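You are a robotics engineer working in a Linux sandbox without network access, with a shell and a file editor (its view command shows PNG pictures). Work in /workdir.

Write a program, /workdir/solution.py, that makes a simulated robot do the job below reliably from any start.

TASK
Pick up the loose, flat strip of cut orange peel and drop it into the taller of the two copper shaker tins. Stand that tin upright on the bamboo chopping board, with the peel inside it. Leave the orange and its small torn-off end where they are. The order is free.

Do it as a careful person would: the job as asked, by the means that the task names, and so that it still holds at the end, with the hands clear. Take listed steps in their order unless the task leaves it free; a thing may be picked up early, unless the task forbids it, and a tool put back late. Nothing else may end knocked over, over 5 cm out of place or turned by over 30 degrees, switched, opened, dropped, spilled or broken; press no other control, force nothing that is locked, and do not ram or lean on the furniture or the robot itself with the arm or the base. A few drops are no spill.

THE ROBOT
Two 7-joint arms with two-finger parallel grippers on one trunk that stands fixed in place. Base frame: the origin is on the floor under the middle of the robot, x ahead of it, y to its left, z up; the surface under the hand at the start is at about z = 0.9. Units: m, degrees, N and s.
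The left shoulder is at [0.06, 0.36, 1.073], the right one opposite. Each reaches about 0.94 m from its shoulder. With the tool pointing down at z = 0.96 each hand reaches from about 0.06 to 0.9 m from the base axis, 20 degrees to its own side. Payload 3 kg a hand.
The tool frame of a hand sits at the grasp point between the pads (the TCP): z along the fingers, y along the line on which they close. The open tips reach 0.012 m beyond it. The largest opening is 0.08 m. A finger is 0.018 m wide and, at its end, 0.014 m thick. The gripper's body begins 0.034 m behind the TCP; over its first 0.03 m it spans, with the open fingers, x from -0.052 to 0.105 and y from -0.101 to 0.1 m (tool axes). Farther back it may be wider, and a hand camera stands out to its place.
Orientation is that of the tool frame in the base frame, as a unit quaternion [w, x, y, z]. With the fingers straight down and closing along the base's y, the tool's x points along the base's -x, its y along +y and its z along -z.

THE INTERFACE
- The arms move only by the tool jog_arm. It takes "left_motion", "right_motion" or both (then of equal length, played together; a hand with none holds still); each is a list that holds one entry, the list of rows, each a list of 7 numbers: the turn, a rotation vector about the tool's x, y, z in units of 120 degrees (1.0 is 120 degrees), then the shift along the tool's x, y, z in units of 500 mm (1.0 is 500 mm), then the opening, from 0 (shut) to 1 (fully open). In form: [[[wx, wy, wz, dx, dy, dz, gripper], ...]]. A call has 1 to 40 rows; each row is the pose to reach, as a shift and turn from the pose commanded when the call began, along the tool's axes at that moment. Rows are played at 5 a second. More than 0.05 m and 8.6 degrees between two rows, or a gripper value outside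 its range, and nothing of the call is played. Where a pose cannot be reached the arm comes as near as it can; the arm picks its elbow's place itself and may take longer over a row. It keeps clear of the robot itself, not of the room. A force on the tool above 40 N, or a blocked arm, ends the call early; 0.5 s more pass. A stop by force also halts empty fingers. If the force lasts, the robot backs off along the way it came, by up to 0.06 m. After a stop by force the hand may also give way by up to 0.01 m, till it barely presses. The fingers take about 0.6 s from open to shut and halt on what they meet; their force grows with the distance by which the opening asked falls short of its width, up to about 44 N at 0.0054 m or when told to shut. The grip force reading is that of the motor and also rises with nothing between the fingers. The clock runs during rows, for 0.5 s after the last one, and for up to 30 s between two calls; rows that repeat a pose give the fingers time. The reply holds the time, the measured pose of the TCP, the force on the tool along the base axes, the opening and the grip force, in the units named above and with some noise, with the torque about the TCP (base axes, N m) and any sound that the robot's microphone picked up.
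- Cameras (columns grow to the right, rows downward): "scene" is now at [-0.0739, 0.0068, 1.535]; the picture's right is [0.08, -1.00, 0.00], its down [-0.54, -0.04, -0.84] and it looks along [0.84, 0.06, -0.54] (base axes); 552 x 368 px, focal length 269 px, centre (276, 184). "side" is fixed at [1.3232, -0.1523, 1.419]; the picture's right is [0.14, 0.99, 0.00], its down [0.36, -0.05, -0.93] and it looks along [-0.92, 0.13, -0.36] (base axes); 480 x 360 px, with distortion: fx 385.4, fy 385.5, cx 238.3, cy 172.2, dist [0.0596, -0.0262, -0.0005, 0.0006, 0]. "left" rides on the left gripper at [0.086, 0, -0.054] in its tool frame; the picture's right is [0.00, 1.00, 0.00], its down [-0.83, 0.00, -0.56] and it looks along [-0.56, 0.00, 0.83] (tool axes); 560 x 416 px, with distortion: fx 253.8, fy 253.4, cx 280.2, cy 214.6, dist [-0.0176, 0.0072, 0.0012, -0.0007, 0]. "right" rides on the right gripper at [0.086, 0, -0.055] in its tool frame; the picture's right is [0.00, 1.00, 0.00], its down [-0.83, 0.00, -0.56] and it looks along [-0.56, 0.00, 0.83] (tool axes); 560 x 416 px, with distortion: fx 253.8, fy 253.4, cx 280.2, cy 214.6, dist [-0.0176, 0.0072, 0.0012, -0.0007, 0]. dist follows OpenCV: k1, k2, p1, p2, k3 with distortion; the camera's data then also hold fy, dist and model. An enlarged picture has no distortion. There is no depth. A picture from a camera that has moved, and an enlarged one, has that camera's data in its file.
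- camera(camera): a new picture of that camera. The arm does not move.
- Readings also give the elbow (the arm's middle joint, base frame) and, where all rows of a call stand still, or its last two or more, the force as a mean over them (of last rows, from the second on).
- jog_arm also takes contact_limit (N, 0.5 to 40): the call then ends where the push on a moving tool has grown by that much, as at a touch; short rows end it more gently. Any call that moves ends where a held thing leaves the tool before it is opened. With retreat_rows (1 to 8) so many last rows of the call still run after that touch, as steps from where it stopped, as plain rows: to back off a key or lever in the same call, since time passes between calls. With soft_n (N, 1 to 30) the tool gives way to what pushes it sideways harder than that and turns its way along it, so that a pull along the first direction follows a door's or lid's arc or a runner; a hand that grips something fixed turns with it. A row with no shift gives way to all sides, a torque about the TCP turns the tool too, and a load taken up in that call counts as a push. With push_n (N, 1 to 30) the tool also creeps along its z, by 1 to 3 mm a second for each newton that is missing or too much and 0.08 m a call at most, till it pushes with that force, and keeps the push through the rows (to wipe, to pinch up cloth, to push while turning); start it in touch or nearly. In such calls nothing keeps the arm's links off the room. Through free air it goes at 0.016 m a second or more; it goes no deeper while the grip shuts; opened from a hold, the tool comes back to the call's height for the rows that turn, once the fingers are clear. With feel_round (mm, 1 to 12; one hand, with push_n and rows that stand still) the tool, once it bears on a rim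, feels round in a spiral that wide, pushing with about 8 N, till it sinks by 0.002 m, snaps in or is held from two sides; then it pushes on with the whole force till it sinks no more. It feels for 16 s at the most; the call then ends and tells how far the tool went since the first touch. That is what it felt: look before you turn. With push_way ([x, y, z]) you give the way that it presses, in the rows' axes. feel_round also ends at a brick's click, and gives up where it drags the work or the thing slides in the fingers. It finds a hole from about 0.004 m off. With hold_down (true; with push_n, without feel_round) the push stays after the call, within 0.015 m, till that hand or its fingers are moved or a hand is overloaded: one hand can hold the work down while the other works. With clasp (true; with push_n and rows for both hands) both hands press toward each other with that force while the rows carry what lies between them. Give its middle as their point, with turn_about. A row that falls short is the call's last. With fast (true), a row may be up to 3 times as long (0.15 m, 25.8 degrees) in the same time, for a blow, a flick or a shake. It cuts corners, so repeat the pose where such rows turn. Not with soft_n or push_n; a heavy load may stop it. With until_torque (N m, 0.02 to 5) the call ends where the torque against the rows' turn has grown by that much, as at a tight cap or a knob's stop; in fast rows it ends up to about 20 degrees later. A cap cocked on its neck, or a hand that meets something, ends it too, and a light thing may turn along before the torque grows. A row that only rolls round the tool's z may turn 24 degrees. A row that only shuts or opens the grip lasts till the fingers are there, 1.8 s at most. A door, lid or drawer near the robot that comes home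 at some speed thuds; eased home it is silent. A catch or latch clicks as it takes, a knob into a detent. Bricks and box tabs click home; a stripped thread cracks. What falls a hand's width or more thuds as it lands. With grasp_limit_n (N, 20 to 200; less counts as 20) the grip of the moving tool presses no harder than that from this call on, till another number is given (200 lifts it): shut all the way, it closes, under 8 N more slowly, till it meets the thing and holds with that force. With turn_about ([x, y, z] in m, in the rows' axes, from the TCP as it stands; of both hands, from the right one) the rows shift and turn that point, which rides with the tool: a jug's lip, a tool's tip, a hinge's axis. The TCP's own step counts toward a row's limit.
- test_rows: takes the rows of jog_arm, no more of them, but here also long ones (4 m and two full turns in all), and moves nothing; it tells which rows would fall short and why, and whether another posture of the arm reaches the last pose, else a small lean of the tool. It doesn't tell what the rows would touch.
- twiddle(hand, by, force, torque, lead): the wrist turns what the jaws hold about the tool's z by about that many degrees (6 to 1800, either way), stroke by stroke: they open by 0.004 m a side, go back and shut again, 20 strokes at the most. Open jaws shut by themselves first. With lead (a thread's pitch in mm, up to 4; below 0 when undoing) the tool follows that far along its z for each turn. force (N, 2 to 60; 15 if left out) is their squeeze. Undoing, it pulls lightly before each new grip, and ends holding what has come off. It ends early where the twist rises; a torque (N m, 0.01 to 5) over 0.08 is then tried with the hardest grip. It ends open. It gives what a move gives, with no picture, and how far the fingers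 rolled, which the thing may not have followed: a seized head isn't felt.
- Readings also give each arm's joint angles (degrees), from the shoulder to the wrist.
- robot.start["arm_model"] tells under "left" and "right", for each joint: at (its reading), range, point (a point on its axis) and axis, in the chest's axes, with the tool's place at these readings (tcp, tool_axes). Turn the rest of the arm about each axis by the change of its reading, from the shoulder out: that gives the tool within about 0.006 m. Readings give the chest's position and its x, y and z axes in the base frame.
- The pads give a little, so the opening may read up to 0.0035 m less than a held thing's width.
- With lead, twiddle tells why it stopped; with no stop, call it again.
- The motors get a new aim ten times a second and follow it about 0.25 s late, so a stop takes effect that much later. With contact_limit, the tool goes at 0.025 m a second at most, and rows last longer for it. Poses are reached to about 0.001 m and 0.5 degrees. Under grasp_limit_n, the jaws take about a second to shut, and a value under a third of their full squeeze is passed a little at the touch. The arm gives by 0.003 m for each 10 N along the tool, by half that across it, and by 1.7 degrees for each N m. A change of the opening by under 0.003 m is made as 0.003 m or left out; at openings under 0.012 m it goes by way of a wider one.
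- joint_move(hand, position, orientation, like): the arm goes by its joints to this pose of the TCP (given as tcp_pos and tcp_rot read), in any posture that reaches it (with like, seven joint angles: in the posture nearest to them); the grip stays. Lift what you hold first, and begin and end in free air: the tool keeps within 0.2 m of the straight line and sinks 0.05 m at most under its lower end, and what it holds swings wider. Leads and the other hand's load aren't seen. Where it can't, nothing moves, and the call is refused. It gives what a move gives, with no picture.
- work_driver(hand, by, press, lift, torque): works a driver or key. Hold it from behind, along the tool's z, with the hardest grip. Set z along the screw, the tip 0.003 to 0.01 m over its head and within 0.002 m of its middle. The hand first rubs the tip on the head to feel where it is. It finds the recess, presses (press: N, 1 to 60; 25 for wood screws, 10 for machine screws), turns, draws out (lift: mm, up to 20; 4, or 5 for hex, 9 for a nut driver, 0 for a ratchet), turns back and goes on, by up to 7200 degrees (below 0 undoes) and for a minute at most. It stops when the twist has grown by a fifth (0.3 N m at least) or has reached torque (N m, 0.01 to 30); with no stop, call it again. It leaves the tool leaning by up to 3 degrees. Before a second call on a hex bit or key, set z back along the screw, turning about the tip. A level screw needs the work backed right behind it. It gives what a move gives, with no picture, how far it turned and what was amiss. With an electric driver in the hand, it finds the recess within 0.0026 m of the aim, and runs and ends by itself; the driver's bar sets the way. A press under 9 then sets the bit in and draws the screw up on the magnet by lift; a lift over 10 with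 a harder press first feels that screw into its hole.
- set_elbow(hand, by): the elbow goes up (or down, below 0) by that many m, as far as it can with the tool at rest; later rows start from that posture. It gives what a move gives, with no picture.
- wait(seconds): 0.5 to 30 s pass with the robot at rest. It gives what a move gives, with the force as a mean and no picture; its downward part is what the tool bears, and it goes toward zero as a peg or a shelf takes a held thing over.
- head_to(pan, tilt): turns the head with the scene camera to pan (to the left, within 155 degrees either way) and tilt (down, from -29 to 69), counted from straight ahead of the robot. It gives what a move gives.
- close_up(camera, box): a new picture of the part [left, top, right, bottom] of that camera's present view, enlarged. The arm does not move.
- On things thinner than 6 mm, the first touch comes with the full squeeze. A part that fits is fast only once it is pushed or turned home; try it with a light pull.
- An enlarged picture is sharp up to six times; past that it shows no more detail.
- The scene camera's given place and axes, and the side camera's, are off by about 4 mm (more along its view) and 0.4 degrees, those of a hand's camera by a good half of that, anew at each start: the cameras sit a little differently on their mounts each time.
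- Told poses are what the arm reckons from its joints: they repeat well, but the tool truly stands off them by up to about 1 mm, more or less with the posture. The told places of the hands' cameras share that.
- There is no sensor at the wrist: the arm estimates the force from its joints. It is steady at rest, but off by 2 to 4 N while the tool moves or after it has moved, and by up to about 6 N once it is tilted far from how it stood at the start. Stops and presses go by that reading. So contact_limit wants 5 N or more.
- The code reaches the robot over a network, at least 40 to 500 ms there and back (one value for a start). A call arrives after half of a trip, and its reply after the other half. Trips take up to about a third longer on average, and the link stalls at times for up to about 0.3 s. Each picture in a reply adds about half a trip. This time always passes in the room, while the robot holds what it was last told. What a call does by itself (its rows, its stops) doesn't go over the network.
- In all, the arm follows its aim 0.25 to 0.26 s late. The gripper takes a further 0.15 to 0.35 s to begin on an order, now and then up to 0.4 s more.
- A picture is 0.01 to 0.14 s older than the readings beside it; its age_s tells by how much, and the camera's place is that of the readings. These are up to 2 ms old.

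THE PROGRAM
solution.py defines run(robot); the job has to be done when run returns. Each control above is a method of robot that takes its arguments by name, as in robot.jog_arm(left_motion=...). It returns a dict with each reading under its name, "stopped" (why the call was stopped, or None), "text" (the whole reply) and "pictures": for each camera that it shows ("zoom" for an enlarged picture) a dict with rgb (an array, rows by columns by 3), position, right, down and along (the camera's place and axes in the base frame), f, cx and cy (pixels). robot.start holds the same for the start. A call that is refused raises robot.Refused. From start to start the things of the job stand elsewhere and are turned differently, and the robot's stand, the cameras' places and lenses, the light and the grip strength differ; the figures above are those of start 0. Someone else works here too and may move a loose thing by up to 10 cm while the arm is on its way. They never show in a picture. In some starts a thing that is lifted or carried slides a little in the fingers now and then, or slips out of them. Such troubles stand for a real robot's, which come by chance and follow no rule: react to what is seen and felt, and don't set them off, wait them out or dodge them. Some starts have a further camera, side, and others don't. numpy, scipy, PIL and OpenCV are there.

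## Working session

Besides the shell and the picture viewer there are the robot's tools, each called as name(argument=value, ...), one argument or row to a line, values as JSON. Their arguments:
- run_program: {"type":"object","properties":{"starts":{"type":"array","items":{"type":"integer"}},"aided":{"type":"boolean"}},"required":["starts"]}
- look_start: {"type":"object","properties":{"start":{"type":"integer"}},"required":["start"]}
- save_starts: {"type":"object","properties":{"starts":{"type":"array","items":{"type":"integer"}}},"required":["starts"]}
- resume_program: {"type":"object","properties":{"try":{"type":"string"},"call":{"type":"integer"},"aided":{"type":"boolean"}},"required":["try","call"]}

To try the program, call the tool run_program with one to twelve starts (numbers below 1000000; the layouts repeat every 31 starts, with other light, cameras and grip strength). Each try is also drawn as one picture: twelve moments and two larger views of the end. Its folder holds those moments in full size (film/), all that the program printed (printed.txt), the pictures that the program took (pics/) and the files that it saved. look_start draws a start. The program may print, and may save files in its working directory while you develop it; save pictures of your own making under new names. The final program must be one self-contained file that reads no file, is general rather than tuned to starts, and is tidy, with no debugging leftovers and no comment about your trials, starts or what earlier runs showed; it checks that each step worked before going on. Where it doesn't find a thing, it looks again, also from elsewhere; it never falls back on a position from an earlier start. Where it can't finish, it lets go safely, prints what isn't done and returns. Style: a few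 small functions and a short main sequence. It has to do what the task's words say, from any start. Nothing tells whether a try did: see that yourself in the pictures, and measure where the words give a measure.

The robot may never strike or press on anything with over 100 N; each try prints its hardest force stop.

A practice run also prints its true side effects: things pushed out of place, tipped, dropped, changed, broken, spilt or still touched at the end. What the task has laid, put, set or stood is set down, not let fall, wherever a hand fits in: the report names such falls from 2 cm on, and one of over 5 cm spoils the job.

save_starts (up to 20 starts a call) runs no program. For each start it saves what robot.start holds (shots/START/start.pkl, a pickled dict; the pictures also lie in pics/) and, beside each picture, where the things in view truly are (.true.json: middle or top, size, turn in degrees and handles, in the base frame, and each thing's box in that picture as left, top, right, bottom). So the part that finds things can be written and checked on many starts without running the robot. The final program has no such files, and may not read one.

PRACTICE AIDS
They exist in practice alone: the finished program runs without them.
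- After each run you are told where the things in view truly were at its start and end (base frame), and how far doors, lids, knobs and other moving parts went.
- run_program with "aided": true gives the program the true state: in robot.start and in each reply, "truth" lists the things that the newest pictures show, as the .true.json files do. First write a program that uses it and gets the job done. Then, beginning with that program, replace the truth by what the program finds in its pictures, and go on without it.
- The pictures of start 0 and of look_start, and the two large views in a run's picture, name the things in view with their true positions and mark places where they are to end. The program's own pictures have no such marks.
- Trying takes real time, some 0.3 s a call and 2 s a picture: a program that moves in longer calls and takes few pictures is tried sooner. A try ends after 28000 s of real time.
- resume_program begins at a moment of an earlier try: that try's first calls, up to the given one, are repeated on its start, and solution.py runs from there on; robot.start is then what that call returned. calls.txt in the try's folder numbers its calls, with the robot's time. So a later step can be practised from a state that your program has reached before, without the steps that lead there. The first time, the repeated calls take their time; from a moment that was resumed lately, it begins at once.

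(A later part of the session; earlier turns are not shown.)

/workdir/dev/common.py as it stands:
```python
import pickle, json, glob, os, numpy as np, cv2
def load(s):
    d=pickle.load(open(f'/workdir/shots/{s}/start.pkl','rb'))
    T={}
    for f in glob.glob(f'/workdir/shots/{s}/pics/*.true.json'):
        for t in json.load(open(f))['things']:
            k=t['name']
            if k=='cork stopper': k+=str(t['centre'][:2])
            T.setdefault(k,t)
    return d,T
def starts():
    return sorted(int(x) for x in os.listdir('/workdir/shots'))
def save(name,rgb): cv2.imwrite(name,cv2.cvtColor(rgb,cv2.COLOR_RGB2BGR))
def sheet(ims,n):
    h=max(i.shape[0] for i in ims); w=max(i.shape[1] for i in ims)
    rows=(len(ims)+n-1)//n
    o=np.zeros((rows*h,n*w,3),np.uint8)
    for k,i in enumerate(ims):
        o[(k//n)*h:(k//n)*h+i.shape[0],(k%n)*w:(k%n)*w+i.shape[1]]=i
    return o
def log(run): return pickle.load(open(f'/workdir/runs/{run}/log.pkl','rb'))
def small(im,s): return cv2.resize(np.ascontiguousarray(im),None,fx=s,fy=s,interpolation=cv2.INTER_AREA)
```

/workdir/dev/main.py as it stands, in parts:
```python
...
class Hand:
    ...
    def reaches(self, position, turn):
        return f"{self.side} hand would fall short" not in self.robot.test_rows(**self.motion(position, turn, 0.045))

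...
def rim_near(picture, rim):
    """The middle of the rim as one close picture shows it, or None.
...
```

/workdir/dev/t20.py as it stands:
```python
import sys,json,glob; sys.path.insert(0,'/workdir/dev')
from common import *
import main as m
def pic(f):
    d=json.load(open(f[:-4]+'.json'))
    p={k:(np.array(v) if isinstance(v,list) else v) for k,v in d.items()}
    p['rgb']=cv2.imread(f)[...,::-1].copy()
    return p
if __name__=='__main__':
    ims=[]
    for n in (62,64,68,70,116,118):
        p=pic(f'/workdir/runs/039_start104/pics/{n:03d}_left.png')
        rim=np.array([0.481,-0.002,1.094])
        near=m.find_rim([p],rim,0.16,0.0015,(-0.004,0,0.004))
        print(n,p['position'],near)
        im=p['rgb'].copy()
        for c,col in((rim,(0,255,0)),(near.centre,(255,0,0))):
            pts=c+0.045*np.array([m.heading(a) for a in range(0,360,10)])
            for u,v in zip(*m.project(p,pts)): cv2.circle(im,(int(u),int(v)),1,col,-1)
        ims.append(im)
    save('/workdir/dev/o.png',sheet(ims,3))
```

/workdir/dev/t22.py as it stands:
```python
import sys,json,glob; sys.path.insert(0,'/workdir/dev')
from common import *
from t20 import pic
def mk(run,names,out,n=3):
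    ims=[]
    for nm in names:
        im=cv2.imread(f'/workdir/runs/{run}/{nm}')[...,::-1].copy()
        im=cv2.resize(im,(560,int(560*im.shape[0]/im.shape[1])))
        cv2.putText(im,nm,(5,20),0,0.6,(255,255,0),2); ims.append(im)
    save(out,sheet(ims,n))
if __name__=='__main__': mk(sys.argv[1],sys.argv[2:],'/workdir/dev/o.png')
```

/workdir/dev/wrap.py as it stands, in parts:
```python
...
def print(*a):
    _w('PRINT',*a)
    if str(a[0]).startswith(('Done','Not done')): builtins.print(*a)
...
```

run_program(
  starts=[104,123,124,125,126,127,128,129,130,131,132,133],
)

```text
start 104: the program ran to its end; ended at 115 s after 64 calls; force stops 0; side effects: none; picture: runs/043_start104/film.png
truly, at the start (base frame, m): orange peel middle [0.651, 0.101, 0.923]; large copper shaker tin middle [0.505, -0.219, 0.988], turned -130.0 degrees; chopping board top [0.578, 0.092, 0.918], turned 88.0 degrees; cork stopper middle [0.7, -0.189, 1.158], turned 129.0 degrees; bitters cap middle [0.62, -0.196, 1.062], turned 112.0 degrees; cork stopper middle [0.804, -0.259, 1.158], turned 142.0 degrees; bitters bottle middle [0.62, -0.196, 0.984], turned 112.0 degrees; rye whiskey bottle middle [0.7, -0.189, 1.029], turned 129.0 degrees; gilt glass mug middle [0.636, -0.394, 0.946], turned 18.0 degrees; half-lifted orange peel middle [0.618, 0.113, 0.968], turned 90.0 degrees; part-peeled orange middle [0.591, 0.137, 0.955], turned 90.0 degrees; gilt rocks glass middle [0.485, -0.5, 0.946], turned 110.0 degrees; torn orange end middle [0.532, -0.117, 0.917], turned 90.0 degrees; wheat whiskey bottle middle [0.804, -0.259, 1.029], turned 142.0 degrees; tall copper jigger middle [0.6, -0.565, 0.961], turned 90.0 degrees
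truly, at the end (base frame, m): orange peel middle [0.493, 0.01, 0.952]; large copper shaker tin middle [0.485, -0.002, 1.007], turned -125.0 degrees; chopping board top [0.578, 0.092, 0.918], turned 88.0 degrees; cork stopper middle [0.7, -0.189, 1.158], turned 129.0 degrees; bitters cap middle [0.62, -0.196, 1.062], turned 112.0 degrees; cork stopper middle [0.804, -0.259, 1.158], turned 142.0 degrees; part-peeled orange middle [0.591, 0.137, 0.955], turned 90.0 degrees; half-lifted orange peel middle [0.618, 0.113, 0.968], turned 90.0 degrees; syrup pump middle [0.538, 0.6, 1.08], slid to -0.0 (shut 0.0, open 0.013); bitters bottle middle [0.62, -0.196, 0.984], turned 112.0 degrees; rye whiskey bottle middle [0.7, -0.189, 1.029], turned 129.0 degrees; bamboo chopping board middle [0.578, 0.092, 0.909], turned 88.0 degrees; gilt glass mug middle [0.636, -0.394, 0.946], turned 18.0 degrees; wheat whiskey bottle middle [0.804, -0.259, 1.029], turned 142.0 degrees; gilt rocks glass middle [0.485, -0.5, 0.946], turned 110.0 degrees
truly, parts that move: syrup pump slides from 0 (shut) to 13 (open) mm: -0 at the start, -0 to -0 on the way, -0 at the end
Done: the tall tin stands on the board with the peel inside it.

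start 123: the program ran to its end; ended at 115 s after 61 calls; force stops 0; side effects: none; picture: runs/043_start123/film.png
truly, at the start (base frame, m): orange peel middle [0.701, 0.152, 0.923]; large copper shaker tin middle [0.568, -0.183, 0.988], turned 87.0 degrees; chopping board top [0.628, 0.143, 0.918], turned 88.0 degrees; cork stopper middle [0.75, -0.139, 1.158], turned 129.0 degrees; bitters cap middle [0.67, -0.145, 1.062], turned 112.0 degrees; cork stopper middle [0.854, -0.208, 1.158], turned 142.0 degrees; bitters bottle middle [0.67, -0.145, 0.984], turned 112.0 degrees; rye whiskey bottle middle [0.75, -0.139, 1.029], turned 129.0 degrees; part-peeled orange middle [0.641, 0.188, 0.955], turned 90.0 degrees; half-lifted orange peel middle [0.668, 0.163, 0.968], turned 90.0 degrees; torn orange end middle [0.582, -0.067, 0.917], turned 90.0 degrees
truly, at the end (base frame, m): orange peel middle [0.568, 0.044, 0.936]; large copper shaker tin middle [0.563, 0.04, 1.007], turned 93.0 degrees; chopping board top [0.628, 0.143, 0.918], turned 88.0 degrees; cork stopper middle [0.75, -0.139, 1.158], turned 129.0 degrees; bitters cap middle [0.67, -0.145, 1.062], turned 112.0 degrees; part-peeled orange middle [0.641, 0.188, 0.955], turned 90.0 degrees; half-lifted orange peel middle [0.668, 0.163, 0.968], turned 90.0 degrees; cork stopper middle [0.854, -0.208, 1.158], turned 142.0 degrees; bamboo chopping board middle [0.628, 0.143, 0.909], turned 88.0 degrees; bitters bottle middle [0.67, -0.145, 0.984], turned 112.0 degrees; gilt rocks glass middle [0.535, -0.45, 0.946], turned 110.0 degrees; gilt glass mug middle [0.687, -0.344, 0.946], turned 18.0 degrees; syrup pump middle [0.588, 0.65, 1.08], slid to -0.0 (shut 0.0, open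 0.013); rye whiskey bottle middle [0.75, -0.139, 1.029], turned 129.0 degrees; tall copper jigger middle [0.65, -0.515, 0.961], turned 90.0 degrees
truly, parts that move: syrup pump slides from 0 (shut) to 13 (open) mm: -0 at the start, -0 to -0 on the way, -0 at the end
Done: the tall tin stands on the board with the peel inside it.

start 124: the program ran to its end; ended at 132 s after 78 calls; force stops 0; side effects: none; picture: runs/043_start124/film.png
truly, at the start (base frame, m): orange peel middle [0.701, 0.152, 0.923]; large copper shaker tin middle [0.551, -0.19, 0.988], turned -89.0 degrees; chopping board top [0.628, 0.143, 0.918], turned 88.0 degrees; cork stopper middle [0.75, -0.139, 1.158], turned 129.0 degrees; bitters cap middle [0.67, -0.145, 1.062], turned 112.0 degrees; half-lifted orange peel middle [0.668, 0.163, 0.968], turned 90.0 degrees; part-peeled orange middle [0.641, 0.188, 0.955], turned 90.0 degrees; cork stopper middle [0.854, -0.208, 1.158], turned 142.0 degrees; bitters bottle middle [0.67, -0.145, 0.984], turned 112.0 degrees; bamboo chopping board middle [0.628, 0.143, 0.909], turned 88.0 degrees; rye whiskey bottle middle [0.75, -0.139, 1.029], turned 129.0 degrees; gilt rocks glass middle [0.535, -0.45, 0.946], turned 110.0 degrees
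truly, at the end (base frame, m): orange peel middle [0.541, 0.057, 0.936]; large copper shaker tin middle [0.541, 0.051, 1.007], turned -83.0 degrees; chopping board top [0.628, 0.143, 0.918], turned 88.0 degrees; cork stopper middle [0.75, -0.139, 1.158], turned 129.0 degrees; bitters cap middle [0.67, -0.145, 1.062], turned 112.0 degrees; part-peeled orange middle [0.641, 0.188, 0.955], turned 90.0 degrees; half-lifted orange peel middle [0.668, 0.163, 0.968], turned 90.0 degrees; cork stopper middle [0.854, -0.208, 1.158], turned 142.0 degrees; bamboo chopping board middle [0.628, 0.143, 0.909], turned 88.0 degrees; bitters bottle middle [0.67, -0.145, 0.984], turned 112.0 degrees; gilt rocks glass middle [0.535, -0.45, 0.946], turned 110.0 degrees; gilt glass mug middle [0.687, -0.344, 0.946], turned 18.0 degrees; syrup pump middle [0.588, 0.65, 1.08], slid to -0.0 (shut 0.0, open 0.013); rye whiskey bottle middle [0.75, -0.139, 1.029], turned 129.0 degrees; tall copper jigger middle [0.65, -0.515, 0.961], turned 90.0 degrees
truly, parts that move: syrup pump slides from 0 (shut) to 13 (open) mm: -0 at the start, -0 to -0 on the way, -0 at the end
Done: the tall tin stands on the board with the peel inside it.

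start 125: the program ran to its end; ended at 325 s after 155 calls; force stops 0; side effects: none; picture: runs/043_start125/film.png
truly, at the start (base frame, m): orange peel middle [0.651, 0.202, 0.923]; large copper shaker tin middle [0.482, -0.128, 0.988], turned 29.0 degrees; chopping board top [0.578, 0.193, 0.918], turned 88.0 degrees; cork stopper middle [0.7, -0.089, 1.158], turned 129.0 degrees; bitters cap middle [0.62, -0.095, 1.062], turned 112.0 degrees; half-lifted orange peel middle [0.618, 0.213, 0.968], turned 90.0 degrees; part-peeled orange middle [0.591, 0.238, 0.955], turned 90.0 degrees; bamboo chopping board middle [0.578, 0.193, 0.909], turned 88.0 degrees; cork stopper middle [0.804, -0.158, 1.158], turned 142.0 degrees; bitters bottle middle [0.62, -0.095, 0.984], turned 112.0 degrees; torn orange end middle [0.532, -0.017, 0.917], turned 90.0 degrees
truly, at the end (base frame, m): orange peel middle [0.495, 0.103, 0.943]; large copper shaker tin middle [0.497, 0.101, 1.007], turned -149.0 degrees; chopping board top [0.578, 0.193, 0.918], turned 88.0 degrees; cork stopper middle [0.7, -0.089, 1.158], turned 129.0 degrees; half-lifted orange peel middle [0.618, 0.213, 0.968], turned 90.0 degrees; part-peeled orange middle [0.591, 0.238, 0.955], turned 90.0 degrees; bitters cap middle [0.62, -0.095, 1.062], turned 112.0 degrees; cork stopper middle [0.804, -0.158, 1.158], turned 142.0 degrees; bamboo chopping board middle [0.578, 0.193, 0.909], turned 88.0 degrees; tall copper jigger middle [0.6, -0.465, 0.961], turned 90.0 degrees; gilt glass mug middle [0.637, -0.294, 0.946], turned 18.0 degrees; gilt rocks glass middle [0.486, -0.405, 0.946], turned 109.0 degrees; small copper shaker tin middle [0.475, -0.515, 0.964], turned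 90.0 degrees; bitters bottle middle [0.62, -0.095, 0.984], turned 112.0 degrees; rye whiskey bottle middle [0.7, -0.089, 1.029], turned 129.0 degrees; black muddler middle [0.59, -0.575, 1.004], turned 90.0 degrees
truly, parts that move: syrup pump slides from 0 (shut) to 13 (open) mm: -0 at the start, -0 to -0 on the way, -0 at the end
Done: the tall tin stands on the board with the peel inside it.

start 126: the program ran to its end; ended at 108 s after 63 calls; force stops 0; side effects: none; picture: runs/043_start126/film.png
truly, at the start (base frame, m): orange peel middle [0.701, 0.101, 0.923]; large copper shaker tin middle [0.526, -0.247, 0.988], turned -31.0 degrees; chopping board top [0.628, 0.092, 0.918], turned 88.0 degrees; cork stopper middle [0.75, -0.189, 1.158], turned 129.0 degrees; bitters cap middle [0.67, -0.196, 1.062], turned 112.0 degrees; half-lifted orange peel middle [0.668, 0.113, 0.968], turned 90.0 degrees; part-peeled orange middle [0.641, 0.137, 0.955], turned 90.0 degrees; bamboo chopping board middle [0.628, 0.092, 0.909], turned 88.0 degrees
truly, at the end (base frame, m): orange peel middle [0.547, 0.003, 0.936]; large copper shaker tin middle [0.542, -0.001, 1.007], turned -26.0 degrees; chopping board top [0.628, 0.092, 0.918], turned 88.0 degrees; cork stopper middle [0.75, -0.189, 1.158], turned 129.0 degrees; bitters cap middle [0.67, -0.196, 1.062], turned 112.0 degrees; part-peeled orange middle [0.641, 0.137, 0.955], turned 90.0 degrees; half-lifted orange peel middle [0.668, 0.113, 0.968], turned 90.0 degrees; cork stopper middle [0.854, -0.259, 1.158], turned 142.0 degrees; syrup pump middle [0.588, 0.6, 1.08], slid to -0.0 (shut 0.0, open 0.013); bitters bottle middle [0.67, -0.196, 0.984], turned 112.0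 degrees; bamboo chopping board middle [0.628, 0.092, 0.909], turned 88.0 degrees; rye whiskey bottle middle [0.75, -0.189, 1.029], turned 129.0 degrees; gilt glass mug middle [0.686, -0.394, 0.946], turned 18.0 degrees; gilt rocks glass middle [0.535, -0.5, 0.946], turned 110.0 degrees
truly, parts that move: syrup pump slides from 0 (shut) to 13 (open) mm: -0 at the start, -0 to -0 on the way, -0 at the end
Done: the tall tin stands on the board with the peel inside it.

start 127: the program ran to its end; ended at 162 s after 100 calls; force stops 0; side effects: none; picture: runs/043_start127/film.png
truly, at the start (base frame, m): orange peel middle [0.701, 0.151, 0.923]; large copper shaker tin middle [0.542, -0.257, 0.988], turned 82.0 degrees; chopping board top [0.628, 0.142, 0.918], turned 88.0 degrees; cork stopper middle [0.75, -0.139, 1.158], turned 129.0 degrees; bitters cap middle [0.67, -0.146, 1.062], turned 112.0 degrees; cork stopper middle [0.854, -0.209, 1.158], turned 142.0 degrees; tall copper jigger middle [0.65, -0.515, 0.961], turned 90.0 degrees; gilt rocks glass middle [0.535, -0.45, 0.946], turned 110.0 degrees; part-peeled orange middle [0.641, 0.187, 0.955], turned 90.0 degrees; gilt glass mug middle [0.686, -0.344, 0.946], turned 18.0 degrees; half-lifted orange peel middle [0.668, 0.163, 0.968], turned 90.0 degrees; small copper shaker tin middle [0.525, -0.565, 0.964], turned 90.0 degrees; bitters bottle middle [0.67, -0.146, 0.984], turned 112.0 degrees; rye whiskey bottle middle [0.75, -0.139, 1.029], turned 129.0 degrees; black muddler middle [0.64, -0.625, 1.004], turned 90.0 degrees; bamboo chopping board middle [0.628, 0.142, 0.909], turned 88.0 degrees
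truly, at the end (base frame, m): orange peel middle [0.564, 0.043, 0.951]; large copper shaker tin middle [0.545, 0.046, 1.007], turned 78.0 degrees; chopping board top [0.628, 0.142, 0.918], turned 88.0 degrees; cork stopper middle [0.75, -0.139, 1.158], turned 129.0 degrees; bitters cap middle [0.67, -0.146, 1.062], turned 112.0 degrees; part-peeled orange middle [0.641, 0.187, 0.955], turned 90.0 degrees; half-lifted orange peel middle [0.668, 0.163, 0.968], turned 90.0 degrees; cork stopper middle [0.854, -0.209, 1.158], turned 142.0 degrees; bamboo chopping board middle [0.628, 0.142, 0.909], turned 88.0 degrees; bitters bottle middle [0.67, -0.146, 0.984], turned 112.0 degrees; gilt rocks glass middle [0.535, -0.45, 0.946], turned 110.0 degrees; gilt glass mug middle [0.686, -0.344, 0.946], turned 18.0 degrees; syrup pump middle [0.588, 0.65, 1.08], slid to -0.0 (shut 0.0, open 0.013); rye whiskey bottle middle [0.75, -0.139, 1.029], turned 129.0 degrees; tall copper jigger middle [0.65, -0.515, 0.961], turned 90.0 degrees
truly, parts that move: syrup pump slides from 0 (shut) to 13 (open) mm: -0 at the start, -0 to -0 on the way, -0 at the end
Done: the tall tin stands on the board with the peel inside it.

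start 128: the program ran to its end; ended at 100 s after 63 calls; force stops 0; side effects: none; picture: runs/043_start128/film.png
truly, at the start (base frame, m): orange peel middle [0.701, 0.201, 0.923]; large copper shaker tin middle [0.496, -0.201, 0.988], turned 121.0 degrees; chopping board top [0.628, 0.192, 0.918], turned 88.0 degrees; cork stopper middle [0.75, -0.089, 1.158], turned 129.0 degrees; part-peeled orange middle [0.641, 0.237, 0.955], turned 90.0 degrees; half-lifted orange peel middle [0.668, 0.213, 0.968], turned 90.0 degrees; bitters cap middle [0.67, -0.096, 1.062], turned 112.0 degrees; bamboo chopping board middle [0.628, 0.192, 0.909], turned 88.0 degrees
truly, at the end (base frame, m): orange peel middle [0.545, 0.099, 0.943]; large copper shaker tin middle [0.546, 0.099, 1.007], turned 129.0 degrees; chopping board top [0.628, 0.192, 0.918], turned 88.0 degrees; part-peeled orange middle [0.641, 0.237, 0.955], turned 90.0 degrees; half-lifted orange peel middle [0.668, 0.213, 0.968], turned 90.0 degrees; cork stopper middle [0.75, -0.089, 1.158], turned 129.0 degrees; bitters cap middle [0.67, -0.096, 1.062], turned 112.0 degrees; bamboo chopping board middle [0.628, 0.192, 0.909], turned 88.0 degrees; cork stopper middle [0.854, -0.159, 1.158], turned 142.0 degrees; gilt rocks glass middle [0.535, -0.4, 0.946], turned 110.0 degrees; tall copper jigger middle [0.65, -0.465, 0.961], turned 90.0 degrees; small copper shaker tin middle [0.525, -0.515, 0.964], turned 90.0 degrees; gilt glass mug middle [0.686, -0.294, 0.946], turned 18.0 degrees; bitters bottle middle [0.67, -0.096, 0.984], turned 112.0 degrees
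truly, parts that move: syrup pump slides from 0 (shut) to 13 (open) mm: -0 at the start, -0 to -0 on the way, -0 at the end
Done: the tall tin stands on the board with the peel inside it.

start 129: the program ran to its end; ended at 134 s after 78 calls; force stops 0; side effects: none; picture: runs/043_start129/film.png
truly, at the start (base frame, m): orange peel middle [0.701, 0.152, 0.923]; large copper shaker tin middle [0.511, -0.251, 0.988], turned 165.0 degrees; chopping board top [0.628, 0.143, 0.918], turned 88.0 degrees; cork stopper middle [0.75, -0.139, 1.158], turned 129.0 degrees; bitters cap middle [0.67, -0.145, 1.062], turned 112.0 degrees; cork stopper middle [0.854, -0.208, 1.158], turned 142.0 degrees; tall copper jigger middle [0.65, -0.515, 0.961], turned 90.0 degrees; gilt rocks glass middle [0.535, -0.45, 0.946], turned 110.0 degrees; gilt glass mug middle [0.687, -0.344, 0.946], turned 18.0 degrees; small copper shaker tin middle [0.525, -0.565, 0.964], turned 90.0 degrees; part-peeled orange middle [0.641, 0.188, 0.955], turned 90.0 degrees; half-lifted orange peel middle [0.668, 0.163, 0.968], turned 90.0 degrees; black muddler middle [0.64, -0.625, 1.004], turned 90.0 degrees; bitters bottle middle [0.67, -0.145, 0.984], turned 112.0 degrees; rye whiskey bottle middle [0.75, -0.139, 1.029], turned 129.0 degrees; bamboo chopping board middle [0.628, 0.143, 0.909], turned 88.0 degrees
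truly, at the end (base frame, m): orange peel middle [0.557, 0.045, 0.936]; large copper shaker tin middle [0.552, 0.042, 1.007], turned 174.0 degrees; chopping board top [0.628, 0.143, 0.918], turned 88.0 degrees; cork stopper middle [0.75, -0.139, 1.158], turned 129.0 degrees; bitters cap middle [0.67, -0.145, 1.062], turned 112.0 degrees; part-peeled orange middle [0.641, 0.188, 0.955], turned 90.0 degrees; half-lifted orange peel middle [0.668, 0.163, 0.968], turned 90.0 degrees; cork stopper middle [0.854, -0.208, 1.158], turned 142.0 degrees; bamboo chopping board middle [0.628, 0.143, 0.909], turned 88.0 degrees; bitters bottle middle [0.67, -0.145, 0.984], turned 112.0 degrees; gilt rocks glass middle [0.535, -0.45, 0.946], turned 110.0 degrees; gilt glass mug middle [0.687, -0.344, 0.946], turned 18.0 degrees; rye whiskey bottle middle [0.75, -0.139, 1.029], turned 129.0 degrees; tall copper jigger middle [0.65, -0.515, 0.961], turned 90.0 degrees
truly, parts that move: syrup pump slides from 0 (shut) to 13 (open) mm: -0 at the start, -0 to -0 on the way, -0 at the end
Done: the tall tin stands on the board with the peel inside it.

start 130: the program ran to its end; ended at 124 s after 77 calls; force stops 0; side effects: none; picture: runs/043_start130/film.png
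truly, at the start (base frame, m): orange peel middle [0.701, 0.101, 0.923]; large copper shaker tin middle [0.562, -0.21, 0.988], turned -95.0 degrees; chopping board top [0.628, 0.092, 0.918], turned 88.0 degrees; cork stopper middle [0.75, -0.189, 1.158], turned 129.0 degrees; part-peeled orange middle [0.641, 0.137, 0.955], turned 90.0 degrees; half-lifted orange peel middle [0.668, 0.113, 0.968], turned 90.0 degrees; bitters cap middle [0.67, -0.196, 1.062], turned 112.0 degrees; bamboo chopping board middle [0.628, 0.092, 0.909], turned 88.0 degrees
truly, at the end (base frame, m): orange peel middle [0.549, 0.0, 0.936]; large copper shaker tin middle [0.547, -0.006, 1.007], turned -79.0 degrees; chopping board top [0.628, 0.092, 0.918], turned 88.0 degrees; cork stopper middle [0.75, -0.189, 1.158], turned 129.0 degrees; bitters cap middle [0.67, -0.196, 1.062], turned 112.0 degrees; part-peeled orange middle [0.641, 0.137, 0.955], turned 90.0 degrees; half-lifted orange peel middle [0.668, 0.113, 0.968], turned 90.0 degrees; cork stopper middle [0.854, -0.259, 1.158], turned 142.0 degrees; syrup pump middle [0.588, 0.6, 1.08], slid to -0.0 (shut 0.0, open 0.013); bitters bottle middle [0.67, -0.196, 0.984], turned 112.0 degrees; bamboo chopping board middle [0.628, 0.092, 0.909], turned 88.0 degrees; rye whiskey bottle middle [0.75, -0.189, 1.029], turned 129.0 degrees; gilt glass mug middle [0.686, -0.394, 0.946], turned 18.0 degrees; gilt rocks glass middle [0.535, -0.5, 0.946], turned 110.0 degrees
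truly, parts that move: syrup pump slides from 0 (shut) to 13 (open) mm: -0 at the start, -0 to -0 on the way, -0 at the end
Done: the tall tin stands on the board with the peel inside it.

start 131: the program ran to its end; ended at 136 s after 78 calls; force stops 0; side effects: none; picture: runs/043_start131/film.png
truly, at the start (base frame, m): orange peel middle [0.651, 0.202, 0.923]; large copper shaker tin middle [0.477, -0.2, 0.988], turned -166.0 degrees; chopping board top [0.578, 0.193, 0.918], turned 88.0 degrees; cork stopper middle [0.7, -0.089, 1.158], turned 129.0 degrees; bitters cap middle [0.62, -0.095, 1.062], turned 112.0 degrees; half-lifted orange peel middle [0.618, 0.213, 0.968], turned 90.0 degrees; cork stopper middle [0.804, -0.158, 1.158], turned 142.0 degrees; part-peeled orange middle [0.591, 0.238, 0.955], turned 90.0 degrees; bamboo chopping board middle [0.578, 0.193, 0.909], turned 88.0 degrees; bitters bottle middle [0.62, -0.095, 0.984], turned 112.0 degrees; gilt glass mug middle [0.637, -0.294, 0.946], turned 18.0 degrees; torn orange end middle [0.532, -0.017, 0.917], turned 90.0 degrees; rye whiskey bottle middle [0.7, -0.089, 1.029], turned 129.0 degrees; gilt rocks glass middle [0.485, -0.4, 0.946], turned 110.0 degrees; tall copper jigger middle [0.6, -0.465, 0.961], turned 90.0 degrees
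truly, at the end (base frame, m): orange peel middle [0.499, 0.096, 0.935]; large copper shaker tin middle [0.502, 0.094, 1.007], turned -179.0 degrees; chopping board top [0.578, 0.193, 0.918], turned 88.0 degrees; cork stopper middle [0.7, -0.089, 1.158], turned 129.0 degrees; half-lifted orange peel middle [0.618, 0.213, 0.968], turned 90.0 degrees; part-peeled orange middle [0.591, 0.238, 0.955], turned 90.0 degrees; bitters cap middle [0.62, -0.095, 1.062], turned 112.0 degrees; cork stopper middle [0.804, -0.158, 1.158], turned 142.0 degrees; bamboo chopping board middle [0.578, 0.193, 0.909], turned 88.0 degrees; tall copper jigger middle [0.6, -0.465, 0.961], turned 90.0 degrees; gilt glass mug middle [0.637, -0.294, 0.946], turned 18.0 degrees; gilt rocks glass middle [0.485, -0.4, 0.946], turned 110.0 degrees; small copper shaker tin middle [0.475, -0.515, 0.964], turned 90.0 degrees; bitters bottle middle [0.62, -0.095, 0.984], turned 112.0 degrees; rye whiskey bottle middle [0.7, -0.089, 1.029], turned 129.0 degrees; black muddler middle [0.59, -0.575, 1.004], turned 90.0 degrees
truly, parts that move: syrup pump slides from 0 (shut) to 13 (open) mm: -0 at the start, -0 to -0 on the way, -0 at the end
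Done: the tall tin stands on the board with the peel inside it.

start 132: the program ran to its end; ended at 123 s after 65 calls; force stops 0; side effects: none; picture: runs/043_start132/film.png
truly, at the start (base frame, m): orange peel middle [0.701, 0.151, 0.923]; large copper shaker tin middle [0.561, -0.21, 0.988], turned -120.0 degrees; chopping board top [0.628, 0.142, 0.918], turned 88.0 degrees; cork stopper middle [0.75, -0.139, 1.158], turned 129.0 degrees; bitters cap middle [0.67, -0.146, 1.062], turned 112.0 degrees; cork stopper middle [0.854, -0.209, 1.158], turned 142.0 degrees; half-lifted orange peel middle [0.668, 0.163, 0.968], turned 90.0 degrees; part-peeled orange middle [0.641, 0.187, 0.955], turned 90.0 degrees; bitters bottle middle [0.67, -0.146, 0.984], turned 112.0 degrees; rye whiskey bottle middle [0.75, -0.139, 1.029], turned 129.0 degrees; bamboo chopping board middle [0.628, 0.142, 0.909], turned 88.0 degrees; gilt glass mug middle [0.686, -0.344, 0.946], turned 18.0 degrees; torn orange end middle [0.582, -0.067, 0.917], turned 90.0 degrees
truly, at the end (base frame, m): orange peel middle [0.558, 0.044, 0.943]; large copper shaker tin middle [0.558, 0.041, 1.007], turned -125.0 degrees; chopping board top [0.628, 0.142, 0.918], turned 88.0 degrees; cork stopper middle [0.75, -0.139, 1.158], turned 129.0 degrees; bitters cap middle [0.67, -0.146, 1.062], turned 112.0 degrees; part-peeled orange middle [0.641, 0.187, 0.955], turned 90.0 degrees; half-lifted orange peel middle [0.668, 0.163, 0.968], turned 90.0 degrees; cork stopper middle [0.854, -0.209, 1.158], turned 142.0 degrees; bamboo chopping board middle [0.628, 0.142, 0.909], turned 88.0 degrees; bitters bottle middle [0.67, -0.146, 0.984], turned 112.0 degrees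; gilt rocks glass middle [0.535, -0.45, 0.946], turned 110.0 degrees; gilt glass mug middle [0.686, -0.344, 0.946], turned 18.0 degrees; syrup pump middle [0.588, 0.65, 1.08], slid to -0.0 (shut 0.0, open 0.013); rye whiskey bottle middle [0.75, -0.139, 1.029], turned 129.0 degrees; tall copper jigger middle [0.65, -0.515, 0.961], turned 90.0 degrees
truly, parts that move: syrup pump slides from 0 (shut) to 13 (open) mm: -0 at the start, -0 to -0 on the way, -0 at the end
Done: the tall tin stands on the board with the peel inside it.

start 133: the program ran to its end; ended at 45 s after 33 calls; force stops 0; side effects: tin large tipped; picture: runs/043_start133/film.png
truly, at the start (base frame, m): orange peel middle [0.701, 0.151, 0.923]; large copper shaker tin middle [0.529, -0.212, 0.988], turned 85.0 degrees; chopping board top [0.628, 0.142, 0.918], turned 88.0 degrees; bitters cap middle [0.67, -0.146, 1.062], turned 112.0 degrees; cork stopper middle [0.75, -0.139, 1.158], turned 129.0 degrees; part-peeled orange middle [0.641, 0.187, 0.955], turned 90.0 degrees; half-lifted orange peel middle [0.668, 0.163, 0.968], turned 90.0 degrees; bitters bottle middle [0.67, -0.146, 0.984], turned 112.0 degrees
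truly, at the end (base frame, m): orange peel middle [0.701, 0.151, 0.923]; large copper shaker tin middle [0.239, -0.301, 0.038], turned 89.0 degrees; chopping board top [0.628, 0.142, 0.918], turned 88.0 degrees; cork stopper middle [0.75, -0.139, 1.158], turned 129.0 degrees; bitters cap middle [0.67, -0.146, 1.062], turned 112.0 degrees; part-peeled orange middle [0.641, 0.187, 0.955], turned 90.0 degrees; half-lifted orange peel middle [0.668, 0.163, 0.968], turned 90.0 degrees; cork stopper middle [0.854, -0.209, 1.158], turned 142.0 degrees; bamboo chopping board middle [0.628, 0.142, 0.909], turned 88.0 degrees; bitters bottle middle [0.67, -0.146, 0.984], turned 112.0 degrees; gilt rocks glass middle [0.535, -0.45, 0.946], turned 110.0 degrees; gilt glass mug middle [0.686, -0.344, 0.946], turned 18.0 degrees; syrup pump middle [0.588, 0.65, 1.08], slid to -0.0 (shut 0.0, open 0.013); rye whiskey bottle middle [0.75, -0.139, 1.029], turned 129.0 degrees; tall copper jigger middle [0.65, -0.515, 0.961], turned 90.0 degrees
truly, parts that move: syrup pump slides from 0 (shut) to 13 (open) mm: -0 at the start, -0 to -0 on the way, -0 at the end
Not done: standing the tin on the board with the peel in it (the tall tin was not found).
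```

```bash
cd /workdir; for s in 133 125; do awk '{printf "%s:%s:%s ", $1,$2,$4}' runs/043_start$s/calls.txt | sed 's/jog_arm/j/g; s/camera/C/g; s/test_rows/t/g' | cut -c1-420; echo; ls runs/043_start$s/pics runs/043_start$s/film | grep png | head -40| tr '\n' ' '; echo; done
```

```text
1:1.2:head_to 2:2.8:j 3:4.4:j 4:4.5:C 5:4.6:C 6:4.7:C 7:8.7:j 8:8.8:C 9:11.4:j 10:12.9:j 11:13.0:C 12:18.6:j 13:18.6:C 14:20.3:j 15:21.5:j 16:22.5:head_to 17:23.7:j 18:25.4:j 19:25.5:C 20:25.6:C 21:25.7:C 22:30.3:j 23:31.9:j 24:32.0:C 25:32.0:C 26:32.1:C 27:36.9:j 28:39.0:j 29:39.1:C 30:39.2:C 31:39.2:C 32:43.4:j 33:44.5:j 

00_0s.png 01_5s.png 02_11s.png 03_19s.png 04_24s.png 05_26s.png 06_32s.png 07_32s.png 08_39s.png 09_39s.png 10_45s.png 11_45s.png 000_left.png 000_right.png 000_scene.png 000_side.png 004_left.png 005_right.png 006_scene.png 008_left.png 012_right.png 015_right.png 022_left.png 023_right.png 024_scene.png 028_left.png 029_right.png 030_scene.png 034_left.png 035_right.png 036_scene.png 
1:1.3:head_to 2:2.8:j 3:4.5:j 4:4.8:C 5:5.1:C 6:5.4:C 7:9.0:j 8:9.2:C 9:11.7:j 10:13.8:j 11:14.0:C 12:19.8:j 13:20.0:C 14:21.9:j 15:23.3:j 16:24.4:head_to 17:25.8:j 18:28.1:j 19:28.3:C 20:28.6:C 21:28.9:C 22:33.5:j 23:33.7:C 24:36.6:j 25:38.1:j 26:38.3:C 27:43.1:j 28:44.4:j 29:47.1:j 30:49.6:j 31:56.5:j 32:57.8:j 33:60.0:j 34:62.9:j 35:64.6:j 36:66.5:j 37:70.2:j 38:76.7:j 39:78.1:j 40:79.8:j 41:82.0:j 42:83.6:j 43:86

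00_0s.png 01_12s.png 02_37s.png 03_56s.png 04_82s.png 05_99s.png 06_127s.png 07_156s.png 08_190s.png 09_227s.png 10_284s.png 11_325s.png 000_left.png 000_right.png 000_scene.png 000_side.png 004_left.png 005_right.png 007_scene.png 009_left.png 013_right.png 016_right.png 023_left.png 024_right.png 025_scene.png 027_left.png 031_right.png 064_left.png 065_right.png 066_scene.png 068_left.png 072_right.png 103_left.png 104_right.png 105_scene.png 107_left.png 111_right.png 146_left.png 147_right.png 148_scene.png 
```

View /workdir/runs/043_start133/film.png

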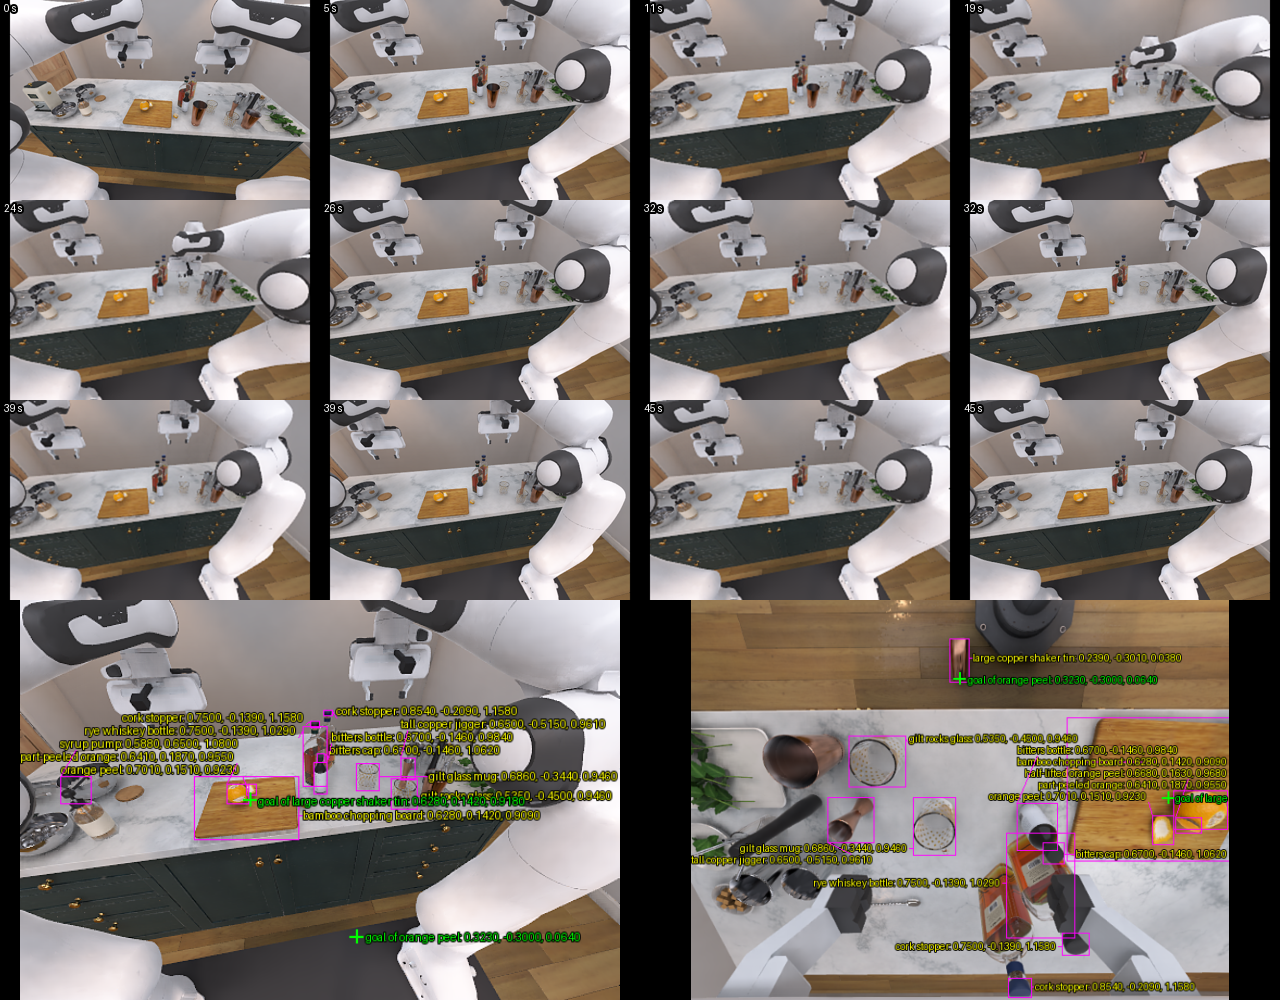

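View /workdir/runs/043_start125/film.png

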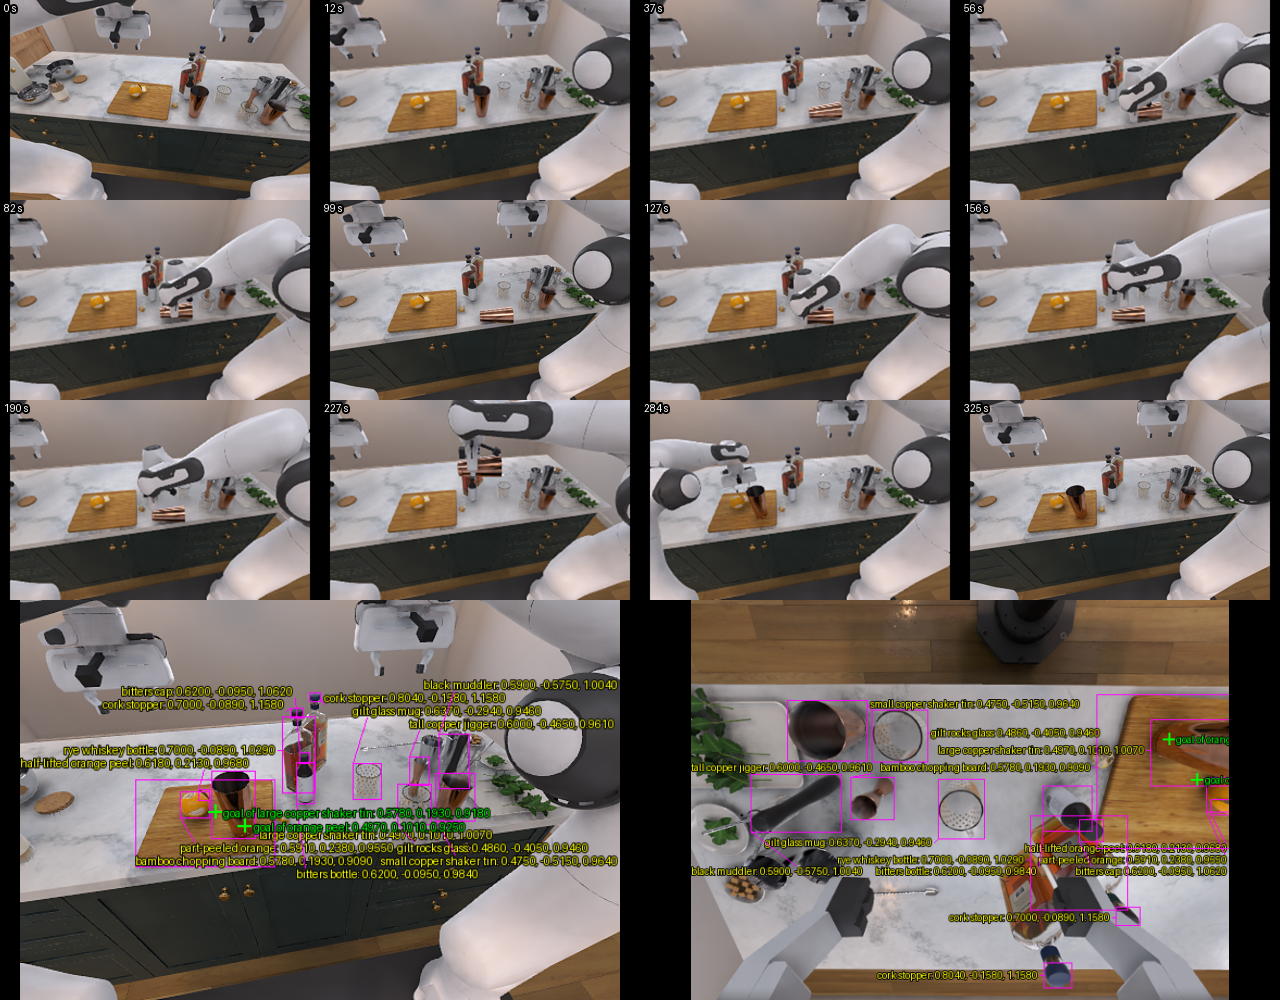

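```bash
cd /workdir; python3 dev/t22.py 043_start133 pics/012_right.png pics/015_right.png film/03_19s.png; cat runs/043_start133/pics/012_right.json; echo; cat runs/043_start133/pics/015_right.json; cat > solution.py <<'E'
def run(robot):
    print(robot.start["text"][:1500])
E
```

```text
{"position": [0.4476, -0.2574, 1.2647], "right": [0.0043, 1.0, -0.0026], "down": [0.8269, -0.0022, 0.5624], "along": [0.5624, -0.0045, -0.8269], "f": 253.8, "cx": 280.2, "cy": 214.6, "fy": 253.4, "dist": [-0.0176, 0.0072, 0.0012, -0.0007, 0], "model": "radial", "age_s": 0.036}
{"position": [0.4451, -0.2631, 1.1543], "right": [-0.0018, 0.9965, 0.0827], "down": [0.8277, -0.0449, 0.5593], "along": [0.5612, 0.0695, -0.8248], "f": 253.8, "cx": 280.2, "cy": 214.6, "fy": 253.4, "dist": [-0.0176, 0.0072, 0.0012, -0.0007, 0], "model": "radial", "age_s": 0.04}
```

resume_program(
  try="043_start133",
  call=12,
)

```text
start 133: the program ran to its end; ended at 19 s after 0 calls; force stops 0; side effects: tin large tipped; picture: runs/044_start133/film.png
truly, at the start (base frame, m): orange peel middle [0.701, 0.151, 0.923]; large copper shaker tin middle [0.529, -0.212, 0.988], turned 85.0 degrees; chopping board top [0.628, 0.142, 0.918], turned 88.0 degrees; bitters cap middle [0.67, -0.146, 1.062], turned 112.0 degrees; cork stopper middle [0.75, -0.139, 1.158], turned 129.0 degrees; part-peeled orange middle [0.641, 0.187, 0.955], turned 90.0 degrees; half-lifted orange peel middle [0.668, 0.163, 0.968], turned 90.0 degrees; bitters bottle middle [0.67, -0.146, 0.984], turned 112.0 degrees
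truly, at the end (base frame, m): orange peel middle [0.701, 0.151, 0.923]; large copper shaker tin middle [0.426, -0.392, 0.041], turned -123.0 degrees; chopping board top [0.628, 0.142, 0.918], turned 88.0 degrees; bitters cap middle [0.67, -0.146, 1.062], turned 112.0 degrees; bitters bottle middle [0.67, -0.146, 0.984], turned 112.0 degrees; gilt glass mug middle [0.686, -0.344, 0.946], turned 18.0 degrees; cork stopper middle [0.75, -0.139, 1.158], turned 129.0 degrees; gilt rocks glass middle [0.535, -0.45, 0.946], turned 110.0 degrees; torn orange end middle [0.582, -0.067, 0.917], turned 90.0 degrees; rye whiskey bottle middle [0.75, -0.139, 1.029], turned 129.0 degrees; tall copper jigger middle [0.65, -0.515, 0.961], turned 90.0 degrees; cork stopper middle [0.854, -0.209, 1.158], turned 142.0 degrees; small copper shaker tin middle [0.525, -0.565, 0.964], turned 90.0 degrees; wheat whiskey bottle middle [0.854, -0.209, 1.029], turned 142.0 degrees; syrup pump middle [0.588, 0.65, 1.08], slid to -0.0 (shut 0.0, open 0.013); part-peeled orange middle [0.641, 0.187, 0.955], turned 90.0 degrees
truly, parts that move: syrup pump slides from 0 (shut) to 13 (open) mm: -0 at the start, -0 to -0 on the way, -0 at the end
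time_s: 18.6
left_tcp_pos: [0.5389, 0.3497, 1.2803]
left_tcp_rot: [-0.103, 0.0, 0.995, 0.002]
left_contact_force: [-0.5, 1.6, 0.4]
left_wrist_torque: [-0.17, 0.14, 0.02]
left_opening: 0.0799
left_grip_force: 0.0
left_joint angles: [2.1, -4.6, -0.8, 91.0, 0.0, 105.3, 1.3]
left_elbow: [0.1171, 0.3588, 1.3952]
right_tcp_pos: [0.5309, -0.258, 1.1]
right_tcp_rot: [-0.001, -0.001, 0.999, 0.042]
right_contact_force: [0.4, 1.6, -0.4]
right_wrist_torque: [-0.18, -0.11, 0.06]
right_opening: 0.04
right_grip_force: 0.0
right_joint angles: [7.8, -13.0, 2.6, 129.0, 6.0, 63.3, 7.6]
right_elbow: [0.069, -0.3552, 1.3991]
right joints allow a turn about the tool's z of: [110.0, -220.0]
chest position: [-0.0001, -0.0001, 1.073]
chest axes: [[1.0, 0.0, 0.0], [0.0, 1.0, 0.0], [0.0, 0.0, 1.0]]
head pan, tilt: [-10.0, 42.0]
heard: thud, thud
```

```bash
cd /workdir; cp dev/main.py solution.py; md5sum solution.py
```

```text
2d9c86b4200a4b3706b8686f2634cdec  solution.py
```

View /workdir/dev/o.png

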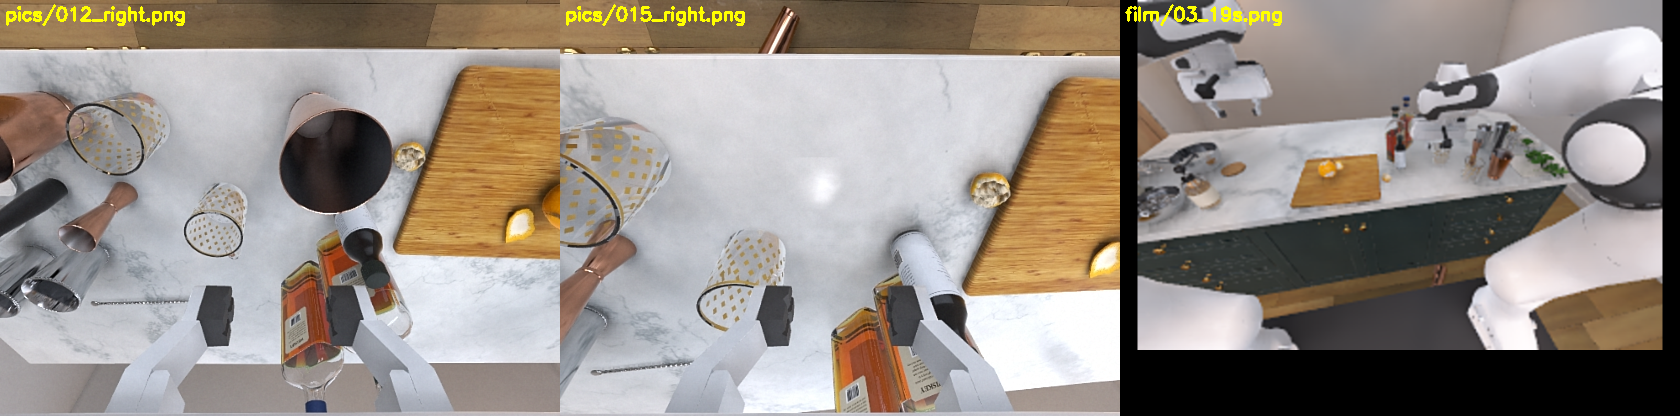

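```bash
cd /workdir; cat > dev/t24.py <<'E'
import sys,json,glob; sys.path.insert(0,'/workdir/dev')
from common import *
import main as m
from t20 import pic
for run in sys.argv[1:]:
    seq=''.join({'jog_arm':'j','camera':'C','test_rows':'t','head_to':' |'}[l.split()[3]] for l in open(run+'/calls.txt'))
    print(run[-3:],seq)
    out=[]
    for f in sorted(glob.glob(run+'/pics/*right.png')):
        p=pic(f); z=p['position'][2]
        if z<1.30:
            r=m.rim_near(p,np.array([p['position'][0]+0.086,p['position'][1]+0.04,1.076]))
            out.append(f"{f.split('/')[-1][:3]}:{None if r is None else np.round(r[:2],3)}")
    print('    rim seen',*out)
E
python3 dev/t24.py runs/043_start{123,124,127,129,130,131,132}
```

```text
123  |jjCCCjCjjCjCjjjjjjj |jjCCCtjCjCjCttjjjjjjjjjCjCjj |jjjCCCtjCjj
    rim seen 013:[ 0.567 -0.183] 016:[ 0.565 -0.184]
124  |jjCCCjCjjCjCjj |jjCCCjCjjCjCjjjjjjjj |jjjCCCtjCjCjCttjjjjjjjjjCjCjj |jjjCCCtjCjj
    rim seen 012:[ 0.551 -0.192] 015:[ 0.521 -0.156] 030:[ 0.521 -0.154] 033:[ 0.519 -0.155]
127  |jjCCCjCjjCjCjjjjj |jjCCCjCjjCjCjjjjjj |jjCCCjCjjCjCjjjjjjjj |jjjCCCtjCjCjCttjjjjjjjjjCjCjj |jjjCCCtjCjj
    rim seen 012:[ 0.542 -0.253] 015:[ 0.543 -0.253] 034:[ 0.543 -0.261] 037:[ 0.543 -0.261] 058:[0.568 0.02 ] 061:None
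129  |jjCCCjCjjCjCjj |jjCCCjCjjCjCjjjjjjjjj |jjCCCtjCjCjCttjjjjjjjjjCjCjj |jjjCCCtjCjj
    rim seen 012:[ 0.51  -0.251] 015:[ 0.588 -0.178] 030:[ 0.595 -0.185] 033:[ 0.595 -0.185]
130  |jjCCCjCjjCjCjj |jjCCCjCjjCjCjjjjjjjj |jjCCCtjCjCjCttjjjjjjjjjCjCjj |jjjCCCtjCjj
    rim seen 012:[ 0.557 -0.207] 015:[ 0.525 -0.182] 030:[ 0.522 -0.178] 033:[ 0.521 -0.179]
131  |jjCCCjCjjCjCjj |jjCCCjCjjCjCjjjjjjjj |jjjCCCtjCjCjCttjjjjjjjjjCjCjj |jjjCCCtjCjj
    rim seen 012:[ 0.479 -0.199] 015:[ 0.498 -0.292] 030:[ 0.497 -0.292] 033:[ 0.497 -0.291]
132  |jjCCCjCjjCjCjjjjjjjjj |jjjCCCtjCjCjCttjjjjjjjjjjCjCjj |jjjCCCtjCjj
    rim seen 013:[ 0.563 -0.207] 017:[ 0.565 -0.207]
```

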